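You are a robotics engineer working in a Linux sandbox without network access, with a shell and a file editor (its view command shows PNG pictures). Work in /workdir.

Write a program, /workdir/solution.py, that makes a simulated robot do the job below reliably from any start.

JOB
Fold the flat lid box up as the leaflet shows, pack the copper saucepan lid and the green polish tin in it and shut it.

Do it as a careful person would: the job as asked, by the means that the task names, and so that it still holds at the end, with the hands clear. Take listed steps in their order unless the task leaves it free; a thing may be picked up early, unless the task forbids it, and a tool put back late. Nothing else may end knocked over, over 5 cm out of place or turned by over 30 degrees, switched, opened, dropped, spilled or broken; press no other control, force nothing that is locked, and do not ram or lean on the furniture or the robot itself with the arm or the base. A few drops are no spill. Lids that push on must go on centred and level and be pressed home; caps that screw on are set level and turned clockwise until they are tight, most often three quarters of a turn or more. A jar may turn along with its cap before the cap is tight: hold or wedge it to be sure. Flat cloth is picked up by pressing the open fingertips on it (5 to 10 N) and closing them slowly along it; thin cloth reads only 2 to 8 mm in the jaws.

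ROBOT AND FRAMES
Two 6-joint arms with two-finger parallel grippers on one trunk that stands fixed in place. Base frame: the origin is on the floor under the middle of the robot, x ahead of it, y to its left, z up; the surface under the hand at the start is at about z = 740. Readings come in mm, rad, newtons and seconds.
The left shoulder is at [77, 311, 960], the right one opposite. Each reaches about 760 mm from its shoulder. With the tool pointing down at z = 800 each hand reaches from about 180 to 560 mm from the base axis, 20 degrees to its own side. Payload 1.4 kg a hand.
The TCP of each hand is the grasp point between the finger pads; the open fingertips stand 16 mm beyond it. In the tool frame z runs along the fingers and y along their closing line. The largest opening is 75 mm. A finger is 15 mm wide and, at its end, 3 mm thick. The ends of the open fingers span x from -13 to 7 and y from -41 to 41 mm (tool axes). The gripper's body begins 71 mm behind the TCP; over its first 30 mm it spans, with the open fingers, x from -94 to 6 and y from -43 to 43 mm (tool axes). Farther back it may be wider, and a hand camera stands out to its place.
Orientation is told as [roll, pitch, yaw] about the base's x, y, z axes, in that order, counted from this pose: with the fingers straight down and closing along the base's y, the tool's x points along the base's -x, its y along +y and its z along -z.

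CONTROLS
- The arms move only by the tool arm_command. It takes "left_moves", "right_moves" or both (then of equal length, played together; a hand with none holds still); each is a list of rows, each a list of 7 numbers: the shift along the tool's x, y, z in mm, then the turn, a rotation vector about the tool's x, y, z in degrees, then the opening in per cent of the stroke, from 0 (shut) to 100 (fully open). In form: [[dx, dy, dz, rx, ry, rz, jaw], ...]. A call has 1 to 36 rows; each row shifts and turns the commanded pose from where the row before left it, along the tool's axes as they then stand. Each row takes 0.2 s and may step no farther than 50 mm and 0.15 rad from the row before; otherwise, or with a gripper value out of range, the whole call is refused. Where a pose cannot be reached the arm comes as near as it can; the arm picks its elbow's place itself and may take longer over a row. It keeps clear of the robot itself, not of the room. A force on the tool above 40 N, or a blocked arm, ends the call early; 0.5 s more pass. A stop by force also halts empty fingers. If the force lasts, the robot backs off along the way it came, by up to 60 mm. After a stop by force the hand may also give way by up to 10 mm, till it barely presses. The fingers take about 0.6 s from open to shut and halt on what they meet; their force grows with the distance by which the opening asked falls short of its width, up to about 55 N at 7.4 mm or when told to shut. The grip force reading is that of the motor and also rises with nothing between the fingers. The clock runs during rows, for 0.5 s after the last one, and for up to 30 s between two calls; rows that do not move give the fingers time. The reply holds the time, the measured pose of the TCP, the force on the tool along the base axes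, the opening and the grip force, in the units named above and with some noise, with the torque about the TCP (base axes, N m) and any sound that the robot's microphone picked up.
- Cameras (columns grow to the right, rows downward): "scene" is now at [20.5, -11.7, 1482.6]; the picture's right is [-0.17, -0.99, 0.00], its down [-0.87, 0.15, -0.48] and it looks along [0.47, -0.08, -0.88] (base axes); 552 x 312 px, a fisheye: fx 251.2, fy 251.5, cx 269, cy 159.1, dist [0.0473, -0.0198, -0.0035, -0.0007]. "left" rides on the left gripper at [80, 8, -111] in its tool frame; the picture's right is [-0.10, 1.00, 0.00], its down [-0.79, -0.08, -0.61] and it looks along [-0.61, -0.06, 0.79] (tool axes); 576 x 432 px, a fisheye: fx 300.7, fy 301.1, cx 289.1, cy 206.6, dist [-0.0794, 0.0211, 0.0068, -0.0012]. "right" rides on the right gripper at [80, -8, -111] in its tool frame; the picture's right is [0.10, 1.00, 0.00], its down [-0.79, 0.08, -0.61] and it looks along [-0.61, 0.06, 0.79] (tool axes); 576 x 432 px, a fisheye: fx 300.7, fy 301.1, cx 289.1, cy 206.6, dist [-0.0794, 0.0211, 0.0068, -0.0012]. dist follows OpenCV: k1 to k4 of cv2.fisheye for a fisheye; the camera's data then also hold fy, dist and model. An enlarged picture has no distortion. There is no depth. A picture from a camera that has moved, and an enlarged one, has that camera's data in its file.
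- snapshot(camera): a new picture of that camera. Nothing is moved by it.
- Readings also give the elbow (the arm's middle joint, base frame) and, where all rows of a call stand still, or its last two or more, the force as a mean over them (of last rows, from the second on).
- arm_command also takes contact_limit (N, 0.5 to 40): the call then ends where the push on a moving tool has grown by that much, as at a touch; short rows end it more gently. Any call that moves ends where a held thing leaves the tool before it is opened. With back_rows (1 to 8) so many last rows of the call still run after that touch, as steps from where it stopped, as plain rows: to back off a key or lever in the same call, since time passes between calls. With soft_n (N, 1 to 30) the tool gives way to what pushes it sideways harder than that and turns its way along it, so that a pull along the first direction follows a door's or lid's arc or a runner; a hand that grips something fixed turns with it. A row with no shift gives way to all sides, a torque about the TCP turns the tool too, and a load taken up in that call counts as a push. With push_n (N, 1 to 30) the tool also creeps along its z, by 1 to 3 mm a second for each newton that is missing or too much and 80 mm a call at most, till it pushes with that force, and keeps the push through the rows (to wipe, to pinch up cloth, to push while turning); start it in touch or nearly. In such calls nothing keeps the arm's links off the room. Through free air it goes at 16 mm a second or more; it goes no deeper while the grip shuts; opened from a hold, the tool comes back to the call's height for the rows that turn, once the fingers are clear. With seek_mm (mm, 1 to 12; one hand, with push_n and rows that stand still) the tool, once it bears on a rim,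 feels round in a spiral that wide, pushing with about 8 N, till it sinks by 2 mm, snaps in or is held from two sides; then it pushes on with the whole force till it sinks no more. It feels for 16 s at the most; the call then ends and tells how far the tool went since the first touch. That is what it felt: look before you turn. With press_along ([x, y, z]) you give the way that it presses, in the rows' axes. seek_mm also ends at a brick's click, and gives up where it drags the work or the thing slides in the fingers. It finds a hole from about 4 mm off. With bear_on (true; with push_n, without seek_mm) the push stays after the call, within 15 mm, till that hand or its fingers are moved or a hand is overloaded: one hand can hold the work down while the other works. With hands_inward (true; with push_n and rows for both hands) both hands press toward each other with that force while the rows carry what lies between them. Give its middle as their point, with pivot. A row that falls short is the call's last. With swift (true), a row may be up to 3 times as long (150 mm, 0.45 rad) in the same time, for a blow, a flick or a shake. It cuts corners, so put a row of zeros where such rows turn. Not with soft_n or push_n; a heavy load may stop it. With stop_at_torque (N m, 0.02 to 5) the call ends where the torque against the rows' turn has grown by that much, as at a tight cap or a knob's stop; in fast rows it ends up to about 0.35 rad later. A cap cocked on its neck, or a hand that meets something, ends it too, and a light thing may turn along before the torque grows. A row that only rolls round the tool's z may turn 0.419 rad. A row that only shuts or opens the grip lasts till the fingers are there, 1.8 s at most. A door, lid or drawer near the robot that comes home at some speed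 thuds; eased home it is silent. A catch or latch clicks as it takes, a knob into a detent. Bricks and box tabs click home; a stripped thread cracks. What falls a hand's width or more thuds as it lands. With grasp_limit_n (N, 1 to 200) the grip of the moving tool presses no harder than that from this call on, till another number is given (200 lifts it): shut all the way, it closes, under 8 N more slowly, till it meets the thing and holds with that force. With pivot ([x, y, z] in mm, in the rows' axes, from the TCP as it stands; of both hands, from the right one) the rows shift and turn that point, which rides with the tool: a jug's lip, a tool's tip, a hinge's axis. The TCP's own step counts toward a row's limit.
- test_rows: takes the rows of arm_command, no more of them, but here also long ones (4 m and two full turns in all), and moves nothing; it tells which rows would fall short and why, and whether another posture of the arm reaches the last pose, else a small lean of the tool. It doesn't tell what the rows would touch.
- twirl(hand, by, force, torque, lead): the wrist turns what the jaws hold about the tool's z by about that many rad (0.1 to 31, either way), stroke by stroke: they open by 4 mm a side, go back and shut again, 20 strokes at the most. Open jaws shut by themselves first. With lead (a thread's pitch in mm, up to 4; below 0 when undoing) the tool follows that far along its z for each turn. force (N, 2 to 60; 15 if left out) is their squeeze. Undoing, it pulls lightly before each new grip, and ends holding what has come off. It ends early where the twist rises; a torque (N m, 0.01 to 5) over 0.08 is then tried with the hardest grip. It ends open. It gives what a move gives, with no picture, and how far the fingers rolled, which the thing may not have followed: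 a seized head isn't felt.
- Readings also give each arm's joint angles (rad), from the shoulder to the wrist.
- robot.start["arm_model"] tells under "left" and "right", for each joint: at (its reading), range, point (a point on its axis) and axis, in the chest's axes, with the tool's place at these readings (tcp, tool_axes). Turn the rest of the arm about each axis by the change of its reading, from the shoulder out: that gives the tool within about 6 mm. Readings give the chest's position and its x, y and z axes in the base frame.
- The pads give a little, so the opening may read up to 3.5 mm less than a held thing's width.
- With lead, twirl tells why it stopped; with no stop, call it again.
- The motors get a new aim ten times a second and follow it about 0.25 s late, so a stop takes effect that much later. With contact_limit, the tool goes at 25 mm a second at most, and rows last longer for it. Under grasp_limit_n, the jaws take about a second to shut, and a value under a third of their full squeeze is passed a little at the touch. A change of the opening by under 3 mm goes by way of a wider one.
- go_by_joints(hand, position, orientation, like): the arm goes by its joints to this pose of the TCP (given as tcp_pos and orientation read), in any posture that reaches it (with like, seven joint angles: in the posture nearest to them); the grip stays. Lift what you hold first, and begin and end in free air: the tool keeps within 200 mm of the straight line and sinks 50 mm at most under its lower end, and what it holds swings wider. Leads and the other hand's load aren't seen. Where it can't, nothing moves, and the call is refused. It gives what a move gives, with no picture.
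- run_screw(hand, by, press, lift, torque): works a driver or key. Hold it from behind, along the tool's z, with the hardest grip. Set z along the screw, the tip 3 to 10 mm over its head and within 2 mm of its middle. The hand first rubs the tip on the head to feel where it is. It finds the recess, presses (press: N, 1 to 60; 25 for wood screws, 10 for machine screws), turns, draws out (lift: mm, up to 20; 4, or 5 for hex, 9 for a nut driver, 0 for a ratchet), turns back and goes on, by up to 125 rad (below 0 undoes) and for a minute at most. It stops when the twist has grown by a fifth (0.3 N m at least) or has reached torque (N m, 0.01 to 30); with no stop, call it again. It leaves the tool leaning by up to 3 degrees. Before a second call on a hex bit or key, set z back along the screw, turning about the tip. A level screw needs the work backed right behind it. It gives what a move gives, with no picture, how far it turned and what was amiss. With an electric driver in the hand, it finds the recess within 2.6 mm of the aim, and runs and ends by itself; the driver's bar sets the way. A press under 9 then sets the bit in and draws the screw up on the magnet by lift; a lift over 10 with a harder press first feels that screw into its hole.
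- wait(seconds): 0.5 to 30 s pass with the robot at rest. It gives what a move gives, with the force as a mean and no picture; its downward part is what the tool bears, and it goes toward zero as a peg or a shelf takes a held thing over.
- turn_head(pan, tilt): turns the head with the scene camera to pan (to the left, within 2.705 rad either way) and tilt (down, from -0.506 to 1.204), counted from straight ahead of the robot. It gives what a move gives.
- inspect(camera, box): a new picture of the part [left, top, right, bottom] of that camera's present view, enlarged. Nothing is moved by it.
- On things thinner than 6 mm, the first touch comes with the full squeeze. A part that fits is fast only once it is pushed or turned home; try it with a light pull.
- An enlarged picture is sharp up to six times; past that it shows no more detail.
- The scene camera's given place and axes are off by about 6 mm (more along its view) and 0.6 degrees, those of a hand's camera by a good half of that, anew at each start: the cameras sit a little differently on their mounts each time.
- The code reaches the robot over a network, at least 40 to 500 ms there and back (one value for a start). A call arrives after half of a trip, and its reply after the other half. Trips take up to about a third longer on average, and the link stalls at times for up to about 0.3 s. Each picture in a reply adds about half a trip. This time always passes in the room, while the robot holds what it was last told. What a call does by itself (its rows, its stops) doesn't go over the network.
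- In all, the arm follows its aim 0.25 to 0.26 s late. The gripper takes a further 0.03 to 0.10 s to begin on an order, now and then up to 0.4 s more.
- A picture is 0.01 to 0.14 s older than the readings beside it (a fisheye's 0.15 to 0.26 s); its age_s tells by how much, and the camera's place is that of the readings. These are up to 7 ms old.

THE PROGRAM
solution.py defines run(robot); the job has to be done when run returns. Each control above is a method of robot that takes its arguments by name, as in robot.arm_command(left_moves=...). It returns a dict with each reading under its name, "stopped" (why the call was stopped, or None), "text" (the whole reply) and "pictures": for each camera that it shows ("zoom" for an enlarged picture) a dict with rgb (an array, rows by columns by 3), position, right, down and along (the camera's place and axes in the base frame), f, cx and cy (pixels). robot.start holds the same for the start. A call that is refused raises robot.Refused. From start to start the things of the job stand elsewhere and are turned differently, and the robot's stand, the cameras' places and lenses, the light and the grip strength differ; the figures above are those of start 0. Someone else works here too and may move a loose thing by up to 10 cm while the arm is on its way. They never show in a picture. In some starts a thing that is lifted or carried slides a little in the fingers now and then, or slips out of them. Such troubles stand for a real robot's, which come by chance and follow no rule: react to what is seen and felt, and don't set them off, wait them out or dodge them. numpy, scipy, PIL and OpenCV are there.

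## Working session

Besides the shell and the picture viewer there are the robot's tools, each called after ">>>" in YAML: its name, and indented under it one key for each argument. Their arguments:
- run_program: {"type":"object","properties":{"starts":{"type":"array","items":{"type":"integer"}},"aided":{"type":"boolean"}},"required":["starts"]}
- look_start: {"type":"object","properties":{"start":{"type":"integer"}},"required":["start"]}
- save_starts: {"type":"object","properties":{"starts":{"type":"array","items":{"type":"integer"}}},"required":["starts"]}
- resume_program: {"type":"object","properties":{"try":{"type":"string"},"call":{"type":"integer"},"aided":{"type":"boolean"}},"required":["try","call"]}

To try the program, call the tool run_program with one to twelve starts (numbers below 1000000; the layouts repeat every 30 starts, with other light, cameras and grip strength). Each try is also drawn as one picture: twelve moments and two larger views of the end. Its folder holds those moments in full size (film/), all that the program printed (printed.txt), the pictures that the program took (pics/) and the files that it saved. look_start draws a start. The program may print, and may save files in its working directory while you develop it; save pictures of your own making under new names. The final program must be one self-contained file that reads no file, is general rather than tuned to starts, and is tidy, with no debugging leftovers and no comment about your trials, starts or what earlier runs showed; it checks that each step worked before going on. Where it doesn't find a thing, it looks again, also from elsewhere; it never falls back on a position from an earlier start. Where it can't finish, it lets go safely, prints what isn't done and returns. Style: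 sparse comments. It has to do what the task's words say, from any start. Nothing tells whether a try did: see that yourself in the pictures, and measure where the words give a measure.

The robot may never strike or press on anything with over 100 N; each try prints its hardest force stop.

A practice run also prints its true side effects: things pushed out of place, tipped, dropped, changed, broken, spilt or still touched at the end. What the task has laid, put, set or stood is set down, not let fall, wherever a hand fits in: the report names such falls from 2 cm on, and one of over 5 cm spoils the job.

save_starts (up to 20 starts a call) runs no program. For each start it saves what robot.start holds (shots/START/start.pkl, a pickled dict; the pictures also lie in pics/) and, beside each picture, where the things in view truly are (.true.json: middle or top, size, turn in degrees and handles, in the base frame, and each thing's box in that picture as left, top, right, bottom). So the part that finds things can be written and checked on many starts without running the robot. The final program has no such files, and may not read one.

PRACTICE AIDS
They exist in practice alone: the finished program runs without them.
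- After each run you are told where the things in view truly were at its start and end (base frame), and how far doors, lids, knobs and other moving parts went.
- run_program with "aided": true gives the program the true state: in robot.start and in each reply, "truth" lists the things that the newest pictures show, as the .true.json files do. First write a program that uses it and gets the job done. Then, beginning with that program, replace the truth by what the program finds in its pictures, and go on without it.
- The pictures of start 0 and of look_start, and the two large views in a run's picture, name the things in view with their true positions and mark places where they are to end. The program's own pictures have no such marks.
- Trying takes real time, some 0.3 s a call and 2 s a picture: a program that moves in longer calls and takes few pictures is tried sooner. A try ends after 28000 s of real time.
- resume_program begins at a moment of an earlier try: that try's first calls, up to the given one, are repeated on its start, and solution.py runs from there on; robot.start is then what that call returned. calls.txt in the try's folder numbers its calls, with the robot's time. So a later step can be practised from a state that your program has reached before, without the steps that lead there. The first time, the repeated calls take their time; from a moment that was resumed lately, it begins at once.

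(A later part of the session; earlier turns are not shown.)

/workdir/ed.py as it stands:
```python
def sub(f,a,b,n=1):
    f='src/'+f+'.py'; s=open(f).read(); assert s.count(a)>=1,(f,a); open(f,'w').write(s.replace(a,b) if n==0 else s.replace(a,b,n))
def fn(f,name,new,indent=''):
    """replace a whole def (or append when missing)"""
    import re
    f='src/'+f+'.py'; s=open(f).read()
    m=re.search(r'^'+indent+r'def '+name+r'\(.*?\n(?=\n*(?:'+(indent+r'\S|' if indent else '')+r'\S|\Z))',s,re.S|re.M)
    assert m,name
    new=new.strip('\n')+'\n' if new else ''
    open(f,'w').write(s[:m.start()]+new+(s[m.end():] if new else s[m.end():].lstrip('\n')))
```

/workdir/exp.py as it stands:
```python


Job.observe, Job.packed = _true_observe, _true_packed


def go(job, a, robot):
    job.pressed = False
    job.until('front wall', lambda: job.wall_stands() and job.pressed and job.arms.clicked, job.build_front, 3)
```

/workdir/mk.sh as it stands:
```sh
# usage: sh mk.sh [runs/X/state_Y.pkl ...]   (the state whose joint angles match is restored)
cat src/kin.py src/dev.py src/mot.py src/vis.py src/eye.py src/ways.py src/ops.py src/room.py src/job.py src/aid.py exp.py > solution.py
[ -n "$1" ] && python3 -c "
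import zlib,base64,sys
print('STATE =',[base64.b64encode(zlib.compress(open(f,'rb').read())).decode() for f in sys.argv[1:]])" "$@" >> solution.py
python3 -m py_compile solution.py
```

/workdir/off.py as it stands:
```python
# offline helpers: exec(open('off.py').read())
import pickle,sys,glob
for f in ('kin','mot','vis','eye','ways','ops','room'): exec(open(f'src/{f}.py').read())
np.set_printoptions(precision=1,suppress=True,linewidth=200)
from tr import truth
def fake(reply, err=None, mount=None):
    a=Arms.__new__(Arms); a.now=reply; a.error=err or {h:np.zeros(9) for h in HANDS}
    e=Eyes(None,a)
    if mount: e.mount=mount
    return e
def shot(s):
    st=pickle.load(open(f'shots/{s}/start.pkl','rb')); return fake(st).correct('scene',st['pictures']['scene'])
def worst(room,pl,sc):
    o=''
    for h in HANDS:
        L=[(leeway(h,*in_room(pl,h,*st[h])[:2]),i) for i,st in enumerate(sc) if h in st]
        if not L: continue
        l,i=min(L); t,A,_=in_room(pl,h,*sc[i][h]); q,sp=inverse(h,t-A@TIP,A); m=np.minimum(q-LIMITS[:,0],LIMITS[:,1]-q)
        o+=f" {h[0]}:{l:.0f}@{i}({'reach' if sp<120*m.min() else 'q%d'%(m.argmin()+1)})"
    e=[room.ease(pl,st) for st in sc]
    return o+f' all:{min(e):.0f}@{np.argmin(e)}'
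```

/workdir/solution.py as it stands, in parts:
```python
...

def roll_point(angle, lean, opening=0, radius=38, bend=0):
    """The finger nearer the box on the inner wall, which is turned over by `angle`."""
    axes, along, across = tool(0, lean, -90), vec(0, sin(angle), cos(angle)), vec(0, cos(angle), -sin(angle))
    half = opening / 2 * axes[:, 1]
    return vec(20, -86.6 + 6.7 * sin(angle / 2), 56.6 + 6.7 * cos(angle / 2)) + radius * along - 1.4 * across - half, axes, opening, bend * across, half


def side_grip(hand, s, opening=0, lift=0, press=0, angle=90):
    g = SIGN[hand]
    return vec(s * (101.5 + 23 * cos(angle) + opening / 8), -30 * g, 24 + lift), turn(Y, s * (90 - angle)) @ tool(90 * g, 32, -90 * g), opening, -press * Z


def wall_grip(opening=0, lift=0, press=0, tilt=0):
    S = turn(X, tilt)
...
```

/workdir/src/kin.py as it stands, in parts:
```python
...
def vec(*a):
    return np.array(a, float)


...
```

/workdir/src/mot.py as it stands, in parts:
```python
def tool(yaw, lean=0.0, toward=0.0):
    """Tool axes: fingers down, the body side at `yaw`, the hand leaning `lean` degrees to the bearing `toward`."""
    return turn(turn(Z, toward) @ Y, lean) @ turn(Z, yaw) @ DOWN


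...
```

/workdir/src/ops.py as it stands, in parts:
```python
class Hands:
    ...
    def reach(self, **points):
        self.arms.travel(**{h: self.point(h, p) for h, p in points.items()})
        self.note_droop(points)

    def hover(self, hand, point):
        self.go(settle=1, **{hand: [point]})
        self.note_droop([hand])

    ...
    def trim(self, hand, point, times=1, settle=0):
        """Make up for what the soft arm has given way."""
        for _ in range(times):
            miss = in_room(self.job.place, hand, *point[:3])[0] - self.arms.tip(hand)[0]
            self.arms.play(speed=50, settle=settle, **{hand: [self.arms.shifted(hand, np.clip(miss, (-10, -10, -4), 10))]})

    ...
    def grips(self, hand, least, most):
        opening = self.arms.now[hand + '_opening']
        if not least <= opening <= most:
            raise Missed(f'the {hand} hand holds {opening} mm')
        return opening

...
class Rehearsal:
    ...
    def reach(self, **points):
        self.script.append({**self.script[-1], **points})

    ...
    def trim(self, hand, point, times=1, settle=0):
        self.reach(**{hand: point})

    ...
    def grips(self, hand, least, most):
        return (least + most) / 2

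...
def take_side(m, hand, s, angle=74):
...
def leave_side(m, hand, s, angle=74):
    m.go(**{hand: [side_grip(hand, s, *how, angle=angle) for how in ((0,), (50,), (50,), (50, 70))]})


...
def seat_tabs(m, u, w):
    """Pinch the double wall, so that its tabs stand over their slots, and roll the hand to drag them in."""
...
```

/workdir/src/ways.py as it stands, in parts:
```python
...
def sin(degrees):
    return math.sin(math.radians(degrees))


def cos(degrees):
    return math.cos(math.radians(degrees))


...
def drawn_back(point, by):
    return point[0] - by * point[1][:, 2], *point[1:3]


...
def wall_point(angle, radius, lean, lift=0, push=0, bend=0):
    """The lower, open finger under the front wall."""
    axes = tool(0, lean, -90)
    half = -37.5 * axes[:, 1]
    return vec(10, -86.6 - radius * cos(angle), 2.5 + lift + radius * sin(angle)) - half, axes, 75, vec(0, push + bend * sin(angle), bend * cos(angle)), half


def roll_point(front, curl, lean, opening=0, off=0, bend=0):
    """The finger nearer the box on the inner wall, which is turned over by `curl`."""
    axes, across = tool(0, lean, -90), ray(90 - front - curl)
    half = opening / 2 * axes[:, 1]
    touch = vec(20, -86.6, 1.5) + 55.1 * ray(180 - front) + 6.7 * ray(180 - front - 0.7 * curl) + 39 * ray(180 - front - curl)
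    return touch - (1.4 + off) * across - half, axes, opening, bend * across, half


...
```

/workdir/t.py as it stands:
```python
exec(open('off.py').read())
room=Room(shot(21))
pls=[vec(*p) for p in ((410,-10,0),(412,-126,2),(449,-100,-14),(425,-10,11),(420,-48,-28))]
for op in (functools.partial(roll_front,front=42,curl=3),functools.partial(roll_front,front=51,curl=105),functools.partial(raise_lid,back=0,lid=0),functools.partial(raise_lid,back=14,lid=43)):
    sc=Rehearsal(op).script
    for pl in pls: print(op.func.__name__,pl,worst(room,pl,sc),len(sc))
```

```bash
cd /workdir && python3 - <<'E'
from ed import *
fn('ways','roll_point','''
def roll_point(angle, lean, opening=0, radius=38, bend=0):
    """The finger nearer the box on the inner wall, which is turned over by `angle`."""
    axes, along, across = tool(0, lean, -90), vec(0, sin(angle), cos(angle)), vec(0, cos(angle), -sin(angle))
    half = opening / 2 * axes[:, 1]
    return vec(20, -86.6 + 6.7 * sin(angle / 2), 56.6 + 6.7 * cos(angle / 2)) + radius * along - 1.4 * across - half, axes, opening, bend * across, half


def wall_pinch(opening, w, lean=0, push=0):
    """The outer finger behind the front wall, the inner one over the inner wall."""
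    axes = tool(0, lean, -90)
    return vec(20, -87, w) + opening / 2 * axes[:, 1], axes, opening, vec(0, push, -3)
''')
fn('ops','roll_front','''
def curl_wall(m, grip):
    """Push the straight wall upright and its inner part on over the ears."""
    axes = tool(0, 35, -90)
    m.reach(right=(vec(20, -205, 120), axes, 0))
    m.hover('right', (vec(20, -195, 65), axes, 0))
    m.go(speed=80, right=[(vec(20, -150, 68), axes, 0), (vec(20, -120, 85), tool(0, 30, -90), 0), roll_point(0, 25, 0, 32, 2)])
    m.go(speed=80, left=[grip(0, 0, 12, angle=90)])
    m.go(speed=80, right=[roll_point(a, 25 - a / 6, 0, 34, 2 + a / 35) for a in (25, 50, 75)])
    m.trim('right', roll_point(75, 12, 0, 34))
    m.go(speed=50, right=[roll_point(75, 12 * (1 - k), 75 * k, 34, 4) for k in (0.2, 0.4, 0.6, 0.8, 1)])
    m.go(speed=50, right=[roll_point(a, 0, 75, 36, 4.5) for a in (90, 105, 120)])
    m.go(speed=50, grasp_limit_n=18, right=[roll_point(a, 0, opening, 37, 4.5) for a, opening in ((126, 64), (130, 54), (132, 46))])


def catch_wall(m, grip, front):
    """Push a wall that is curled already upright from behind, and come down on its inner part."""
    m.reach(right=drawn_back(wall_point(front - 15, 60, 50), 80))
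    m.hover('right', wall_point(front - 15, 60, 50))
    m.go(speed=80, right=[wall_point(front - 10, 44, 50), wall_point(max(front, 50), 42, 50, bend=1)])
    m.go(speed=80, left=[grip(0, 0, 12, angle=90)])
    m.go(speed=60, right=[wall_point(a, 42, 50, bend=a / 20) for a in (65, 78, 90)])
    m.go(speed=60, grasp_limit_n=18, right=[wall_pinch(*how) for how in ((60, 44, 50, 5), (52, 43, 42, 5), (46, 42, 34, 4), (42, 41, 20, 2), (42, 34, 0, -1))])


def roll_front(m, front, curl):
    """Bring the inner wall over the ears and pinch it against the front wall, rocking the hand if its tabs jam on the base."""
    grip = take_side(m, 'left', -1)
    m.go(left=[grip(0, 0, 6), grip(0, 0, 12)])
    if curl < 50:
        curl_wall(m, grip)
    else:
        catch_wall(m, grip, front)
    m.go(speed=70, settle=2, right=[wall_pinch(opening, w, 0, push) for opening, w, push in ((38, 30, -2), (34, 24, -1), (30, 19, 0), (26, 15, 0), (21, 13, 0))])
    m.grips('right', 14, 29)
    for roll in (0, 8, -6, 8, -8):
        m.go(speed=30, settle=4, grasp_limit_n=200, right=[(vec(20, -81, 15), tool(0, roll, 90), 0, -3 * Z)])
        if m.grips('right', 6, 29) < 12:
            break
    m.go(right=[(vec(20, -83, 16), tool(0), 0, -5 * Z)])
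    leave_side(m, 'left', -1, 90)
    seat_tabs(m, 20, 17)
''')
sub('ways',"return vec(10, -86.6 - radius","return vec(15, -86.6 - radius")
E
sed -i 's/job.build_front, 3/job.build_front, 2/' exp.py; sh mk.sh runs/057_start48/state_front_wall0.pkl runs/054_start13/state_inner_wall0.pkl; python3 t.py | grep roll
```

```text
roll_front [410. -10.   0.]  l:72@1(q3) r:15@53(reach) all:15@53 57
roll_front [ 412. -126.    2.]  l:126@1(q3) r:23@6(q4) all:19@5 57
roll_front [ 449. -100.  -14.]  l:108@41(q4) r:33@53(reach) all:33@53 57
roll_front [425. -10.  11.]  l:85@5(q3) r:0@53(reach) all:0@53 57
roll_front [420. -48. -28.]  l:77@11(q6) r:32@53(q4) all:32@53 57
roll_front [410. -10.   0.]  l:72@1(q3) r:15@45(reach) all:15@45 49
roll_front [ 412. -126.    2.]  l:126@1(q3) r:15@6(q4) all:15@6 49
roll_front [ 449. -100.  -14.]  l:108@33(q4) r:33@45(reach) all:33@45 49
roll_front [425. -10.  11.]  l:85@5(q3) r:0@45(reach) all:0@45 49
roll_front [420. -48. -28.]  l:77@10(q6) r:32@45(q4) all:32@45 49
```

>>> resume_program:
  try: "057_start48"
  call: 200
  aided: true

```text
start 48: the program ran to its end; ended at 557 s after 71 calls; force stops 0; side effects: none; picture: runs/060_start48/film.png
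truly, at the start (base frame, mm): flat lid box middle [479.0, 108.0, 741.0], turned 6.0 degrees; copper saucepan lid middle [607.0, 599.0, 755.0], turned -127.0 degrees; flat lid box inside top [479.0, 110.0, 743.0], turned 6.0 degrees; green polish tin middle [436.0, -167.0, 749.0], turned 66.0 degrees; flat lid box left front ear middle [362.0, -17.0, 741.0], turned to -0.0 degrees (shut 90.0, open 0.0); flat lid box left side middle [351.0, 95.0, 741.0], turned to 0.0 degrees (shut 90.0, open 0.0); flat lid box front wall middle [491.0, -6.0, 741.0], turned to -0.0 degrees (shut 90.0, open 0.0); flat lid box wall top middle [494.0, -36.0, 741.0], turned to -0.0 degrees (shut 90.0, open 0.0); flat lid box inner wall middle [497.0, -67.0, 741.0], turned to -0.0 degrees (shut 90.0, open 0.0); flat lid box left back ear middle [339.0, 207.0, 741.0], turned to 0.0 degrees (shut 90.0, open 0.0); flat lid box left lid wing middle [338.0, 321.0, 741.0], turned to 0.0 degrees (shut 90.0, open 0.0); flat lid box lid flap middle [445.0, 434.0, 741.0], turned to 0.0 degrees (shut 90.0, open 0.0); flat lid box back wall middle [467.0, 222.0, 741.0], turned to -0.0 degrees (shut 90.0, open 0.0); flat lid box right front ear middle [619.0, 10.0, 741.0], turned to -0.0 degrees (shut 90.0, open 0.0); flat lid box lid middle [456.0, 330.0, 741.0], turned to 0.0 degrees (shut 90.0, open 0.0); flat lid box right side middle [608.0, 122.0, 741.0], turned to 0.0 degrees (shut 90.0, open 0.0)
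truly, at the end (base frame, mm): flat lid box middle [434.0, -31.0, 742.0], turned -28.0 degrees; copper saucepan lid middle [607.0, 599.0, 755.0], turned -127.0 degrees; flat lid box inside top [434.0, -30.0, 743.0], turned -28.0 degrees; green polish tin middle [461.0, -446.0, 749.0], turned 65.0 degrees; flat lid box left lid wing middle [433.0, 225.0, 742.0], turned to 0.7 degrees (shut 90.0, open 0.0); flat lid box inner wall middle [371.0, -151.0, 810.0], turned to 31.2 degrees (shut 90.0, open 0.0); flat lid box wall top middle [373.0, -147.0, 780.0], turned to 12.6 degrees (shut 90.0, open 0.0)
truly, parts that move: flat lid box left front ear turns from 90 (shut) to 0 (open) degrees: -0 at the start, -0 to 107.1 on the way, 76.6 at the end; flat lid box left side turns from 90 (shut) to 0 (open) degrees: 0 at the start, 0 to 90.5 on the way, 76.6 at the end; flat lid box front wall turns from 90 (shut) to 0 (open) degrees: -0 at the start, -0 to 91.1 on the way, 40.5 at the end; flat lid box wall top turns from 90 (shut) to 0 (open) degrees: -0 at the start, -0 to 24.7 on the way, 12.6 at the end; flat lid box inner wall turns from 90 (shut) to 0 (open) degrees: -0 at the start, -0 to 54.5 on the way, 31.2 at the end; flat lid box left back ear turns from 90 (shut) to 0 (open) degrees: 0 at the start, 0 to 76.6 on the way, 76.2 at the end; flat lid box left lid wing turns from 90 (shut) to 0 (open) degrees: 0 at the start, 0 to 0.8 on the way, 0.7 at the end; flat lid box lid flap turns from 90 (shut) to 0 (open) degrees: 0 at the start, 0 to 0 on the way, 0 at the end
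```

>>> resume_program:
  try: "054_start13"
  call: 254
  aided: true

```text
start 13: the program ran to its end; ended at 561 s after 43 calls; force stops 0; side effects: none; picture: runs/061_start13/film.png
truly, at the start (base frame, mm): flat lid box middle [326.0, -13.0, 741.0], turned 14.0 degrees; copper saucepan lid middle [329.0, 412.0, 755.0], turned 5.0 degrees; flat lid box inside top [325.0, -12.0, 743.0], turned 14.0 degrees; green polish tin middle [259.0, -358.0, 749.0], turned 58.0 degrees; flat lid box front wall middle [353.0, -124.0, 741.0], turned to -0.0 degrees (shut 90.0, open 0.0); flat lid box wall top middle [361.0, -154.0, 741.0], turned to -0.0 degrees (shut 90.0, open 0.0); flat lid box inner wall middle [368.0, -184.0, 741.0], turned to -0.0 degrees (shut 90.0, open 0.0); flat lid box left front ear middle [228.0, -154.0, 741.0], turned to -0.0 degrees (shut 90.0, open 0.0); flat lid box left side middle [200.0, -45.0, 741.0], turned to 0.0 degrees (shut 90.0, open 0.0); flat lid box back wall middle [298.0, 97.0, 741.0], turned to -0.0 degrees (shut 90.0, open 0.0); flat lid box right front ear middle [478.0, -92.0, 741.0], turned to -0.0 degrees (shut 90.0, open 0.0); flat lid box left back ear middle [173.0, 65.0, 741.0], turned to 0.0 degrees (shut 90.0, open 0.0); flat lid box right side middle [451.0, 18.0, 741.0], turned to 0.0 degrees (shut 90.0, open 0.0); flat lid box lid middle [272.0, 203.0, 741.0], turned to -0.0 degrees (shut 90.0, open 0.0); flat lid box left lid wing middle [156.0, 178.0, 741.0], turned to 0.0 degrees (shut 90.0, open 0.0); flat lid box right back ear middle [424.0, 127.0, 741.0], turned to 0.0 degrees (shut 90.0, open 0.0)
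truly, at the end (base frame, mm): flat lid box middle [426.0, -13.0, 742.0], turned 7.0 degrees; copper saucepan lid middle [335.0, 481.0, 755.0], turned 5.0 degrees; flat lid box inside top [426.0, -12.0, 743.0], turned 7.0 degrees; green polish tin middle [259.0, -358.0, 749.0], turned 58.0 degrees; flat lid box lid flap middle [384.0, 312.0, 742.0], turned to 0.7 degrees (shut 90.0, open 0.0); flat lid box left lid wing middle [279.0, 196.0, 742.0], turned to 0.5 degrees (shut 90.0, open 0.0); flat lid box lid middle [397.0, 208.0, 741.0], turned to 0.1 degrees (shut 90.0, open 0.0)
truly, parts that move: flat lid box front wall turns from 90 (shut) to 0 (open) degrees: -0 at the start, -0 to 90.5 on the way, 89.5 at the end; flat lid box wall top turns from 90 (shut) to 0 (open) degrees: -0 at the start, -0 to 93 on the way, 93 at the end; flat lid box inner wall turns from 90 (shut) to 0 (open) degrees: -0 at the start, -0 to 110.4 on the way, 86.2 at the end; flat lid box left front ear turns from 90 (shut) to 0 (open) degrees: -0 at the start, -0 to 90 on the way, 89.6 at the end; flat lid box left side turns from 90 (shut) to 0 (open) degrees: 0 at the start, 0 to 89.6 on the way, 89.6 at the end; flat lid box back wall turns from 90 (shut) to 0 (open) degrees: -0 at the start, -0.7 to 0.3 on the way, -0.1 at the end; flat lid box right front ear turns from 90 (shut) to 0 (open) degrees: -0 at the start, -0 to 106.9 on the way, 89.6 at the end; flat lid box left back ear turns from 90 (shut) to 0 (open) degrees: 0 at the start, 0 to 74 on the way, 73.9 at the end
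```

```bash
cd /workdir; for r in 060 061; do grep -v -E "take_side|leave_side|shift_by|pick|set_aside|^plan|hover" runs/$r*/out.txt | sed -E 's/ l at .* r at/ r at/' | cut -c1-170; done
```

```text
>> front wall 0
polish tin [ 452.6 -374.2] [ 447.4 -374.3] [453.0, -377.0, 749.0]
grip 45.9 [ 443.3 -374.1  742.9] [-1.2, -1.1, 1.2]
224 roll_front l at [-107.6 32.6 22.6] o2.2 g49 err [19 -10 13] F [-4 -1 16]  | 425,-48,0
225 curl_wall r at [ 19 -205.4 118.8] o0.0 g37 err [-1 -1 -1] F [5 1 -1]  | 426,-48,0
227 curl_wall r at [16.6 -91.2 95 ] o0.0 g37 err [-1 -5 -3] F [-3 -4 -1]  | 429,-45,0 y-27 S+=76 FE-=88 FE+=88 BE+=76 FW=86 WT=4 IW=3
228 curl_wall l at [-102.3 29.9 23.6] o2.2 g50 err [ 8 -10 11] F [-2 2 16]  | 429,-45,1 S-=90 FE-=89
229 curl_wall r at [ 9.8 -81.7 68.1] o0.0 g36 err [-9 -28 -1] F [-3 -12 7]  | 429,-45,0 FE-=97 FE+=93 FW=91 WT=14 IW=4
230 curl_wall r at [ 9.4 -81.2 69 ] o0.0 g36 err [-11 -35 -4] F [-5 -14 2]  | 432,-41,0 y-25 FE-=100
231 curl_wall r at [ 6.8 -120.4 71.4] o74.4 g0 err [-5 -20 2] F [-1 -10 4]  | 434,-38,0 y-24 FE-=107 IW=5
232 curl_wall r at [ 1.6 -128.4 47.3] o74.4 g0 err [-8 -17 8] F [1 -6 12]  | FE-=106 FE+=94 WT=16 IW=10
233 curl_wall r at [ 1.4 -118.5 37.9] o47.4 g0 err [-8 -17 6] F [-2 -9 9]  | FE-=102 WT=18
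234 roll_front r at [ -2 -112.5 17.3] o20.0 g0 err [-14 -22 6] F [5 -5 10]  | FE-=107 IW=8
235 roll_front r at [ 1.3 -105.8 14.1] o0.0 g38 err [-10 -11 1] F [3 1 1]  | FE-=101 WT=20 IW=11
MISSED front wall the right hand holds 0.0 mm
236 back_off r at [ -3.9 -179.2 13.9] o41.8 g0 err [1 1 -0] F [0 -2 1]  | 461,31,1 y-21 S-=76 FE-=80 FE+=80 FW=60 WT=8 IW=2
237 back_off r at [ -2.3 -184.5 55.8] o41.8 g0 err [-0 -0 -3] F [1 -0 -3]  | 463,38,0 FE-=78 FE+=78 FW=54
238 back_off r at [ -1.6 -183.8 117.4] o41.8 g0 err [0 0 -3] F [2 0 -2]  | FE-=77 FW=51
== MARK front_wall0 call 240 time 494.9 | 463,38,0 y-21 t0 BE-=76
>> front wall 1
256 roll_front l at [-107.9 30.6 22.6] o2.2 g50 err [18 -11 13] F [-6 -0 17]  | 424,-49,1
257 curl_wall r at [ 20.8 -206.6 118.9] o0.0 g38 err [-0 -2 -1] F [5 2 -0]  | 424,-49,0
259 curl_wall r at [20.2 -86.6 96.1] o0.0 g39 err [-1 -3 -2] F [-5 -4 0]  | 425,-48,0 S+=76 FE-=89 FE+=89 FW=87 WT=9 IW=2
260 curl_wall l at [-101.1 29.6 23.9] o2.2 g50 err [ 8 -10 11] F [-3 -2 17]  | S-=90
261 curl_wall r at [19.8 -53.8 72.9] o0.0 g39 err [-2 -2 4] F [-1 -7 9]  | S+=78 FE-=90 FE+=94 FW=90 WT=23 IW=50
262 curl_wall r at [19.7 -52.2 69.9] o0.0 g38 err [-2 -4 1] F [-2 -8 6]  | WT=25 IW=54
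263 curl_wall r at [20.6 -88.8 69.2] o74.7 g0 err [-1 -1 -0] F [-3 -2 0]  | S+=79 FE-=87 FE+=78 FW=48 WT=14 IW=34
264 curl_wall r at [20.1 -98.8 39.9] o74.4 g0 err [-0 1 0] F [0 0 2]  | WT=13 IW=32
265 curl_wall r at [19.8 -94.4 32.2] o59.9 g1 err [-0 -4 0] F [-3 -4 2]  | S+=78 FW=52
266 roll_front r at [ 18.7 -112.5 16.2] o38.1 g10 err [-3 -34 5] F [ 0 -12 13]  | S+=77 FE-=86 FW=40 WT=22 IW=48
MISSED front wall the right hand holds 38.1 mm
267 back_off r at [ 19.5 -130.2 15.7] o74.7 g0 err [1 1 -1] F [1 1 0]  | 434,-31,1 S-=77 FE-=77 FE+=77 FW=38 WT=13 IW=31
268 back_off r at [ 19.6 -124.5 56.8] o74.7 g0 err [0 -0 -3] F [1 -0 -2]  | FW=40
269 back_off r at [ 19.9 -122.2 118.6] o74.7 g0 err [0 0 -3] F [1 1 -2]  |
== MARK front_wall1 call 271 time 556.2 | 434,-31,1 y-28 t0 WT=13 IW=31
<run_path>.Unfinished: front wall
 [258, 1540, 1438]
271 crash r at [ 75.9 -526.6 209.2] o74.7 g0 err [-1 0 -1] F [3 -1 -1]  |
== MARK end call 271 time 556.2 | 434,-31,1 y-28 t0 WT=13 IW=31
real time 123.23156118392944 calls 271
>> front wall 0
271 roll_front l at [-109.5 33.3 22.7] o2.2 g53 err [14 -20 17] F [-3 -0 18]  | 421,-32,0 IW=49
272 catch_wall r at [ 13.9 -171.5 117 ] o74.8 g0 err [1 -0 -1] F [-9 4 -0]  |
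274 catch_wall r at [12.4 -88.9 62 ] o74.8 g0 err [-1 -4 -4] F [6 -2 -2]  | FE-=77 FE+=80 FW=52 WT=51
275 catch_wall l at [-102.7 34.2 23.5] o2.2 g53 err [10 -19 14] F [-2 3 18]  | 423,-34,0 S-=89 S+=79 FE-=87 FW=55
276 catch_wall r at [11 -61.4 71.6] o74.8 g1 err [3 -9 -9] F [5 -6 -2]  | 424,-31,0 y9 S+=81 FE-=90 FE+=107 FW=90 WT=45 IW=45
277 catch_wall r at [12.1 -69.2 32.9] o44.2 g0 err [-1 1 2] F [-8 -2 3]  | y10 S+=86 FE-=89 FE+=89 FW=87 WT=60 IW=72
278 roll_front r at [13.4 -78.3 10 ] o20.9 g2 err [-0 -2 -0] F [-9 -3 -0]  | 424,-31,1 y9 S-=90 S+=88 FE-=90 FE+=90 FW=89 WT=75 IW=92
279 roll_front r at [13.4 -83.4 10.9] o8.6 g53 err [-0 -2 -1] F [-10 -3 -1]  | 424,-31,0 FW=90 WT=70 IW=110
280 roll_front r at [13.6 -84.5 11 ] o8.4 g53 err [-0 -1 -1] F [-3 1 -1]  |
282 seat_tabs r at [12.6 -83.3 16.2] o8.6 g33 err [1 -2 -0] F [-4 -1 0]  | 426,-32,5 t1
   ! 283 heard: click, click | heard: click, click
283 seat_tabs r at [10.5 -87.5 6.7] o21.3 g35 err [-1 8 13] F [2 -2 21] gap22 | 427,-10,0 y8 t0 S+=89 WT=80 IW=100
284 seat_tabs r at [12.2 -92.8 97.1] o74.6 g0 err [-0 -1 -3] F [-2 -1 -2]  | 426,-13,0 y7 IW=99
== MARK front_wall0 call 286 time 540.6 | 426,-13,0 y7 t0 
>> front wall 1
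289 lock_front r at [-2 -83.2 100.7] o0.0 g41 err [-2 -2 1] F [-6 -2 0]  |
292 lock_front r at [-3.8 -83.5 55.4] o0.0 g41 err [9 -1 15] F [1 1 27]  | 426,-13,1
293 lock_front r at [-3.3 -81.3 55 ] o0.0 g41 err [ 6 -14 19] F [-1 -0 25]  | S+=90 WT=92 IW=87
294 lock_front r at [-0.6 -82.5 59.9] o0.0 g40 err [-1 -1 1] F [-0 0 1]  | WT=93 IW=86
295 lock_front r at [ 0.4 -83.5 96.9] o0.0 g41 err [0 -3 -2] F [1 -0 -2]  |
== MARK front_wall1 call 297 time 560.9 | 426,-13,1 y7 t0 
== MARK end call 297 time 560.9 | 426,-13,1 y7 t0 
real time 69.62520217895508 calls 297
```

```bash
cd /workdir && ls && wc -l src/*.py && cat mk.sh && cat exp.py
```

```text
__pycache__
an1.py
an2.py
an3.py
an3b.py
an4.py
brief.sh
cal.pkl
cam.py
ed.py
exp.py
exp_pinch.py
f1.py
f2.py
feas.py
fr.py
last.sh
mk.sh
mont.py
off.py
old
ortho.py
pics
plan.py
runs
seg.sh
shots
solution.py
src
start0
t.py
t2.py
t3.py
tr.py
   31 src/aid.py
  104 src/dev.py
  154 src/eye.py
  244 src/job.py
  160 src/kin.py
  126 src/mot.py
  378 src/ops.py
   88 src/room.py
  112 src/vis.py
  135 src/ways.py
 1532 total
# usage: sh mk.sh [runs/X/state_Y.pkl ...]   (the state whose joint angles match is restored)
cat src/kin.py src/dev.py src/mot.py src/vis.py src/eye.py src/ways.py src/ops.py src/room.py src/job.py src/aid.py exp.py > solution.py
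[ -n "$1" ] && python3 -c "
import zlib,base64,sys
print('STATE =',[base64.b64encode(zlib.compress(open(f,'rb').read())).decode() for f in sys.argv[1:]])" "$@" >> solution.py
python3 -m py_compile solution.py


Job.observe, Job.packed = _true_observe, _true_packed


def go(job, a, robot):
    job.pressed = False
    job.until('front wall', lambda: job.wall_stands() and job.pressed and job.arms.clicked, job.build_front, 2)
```

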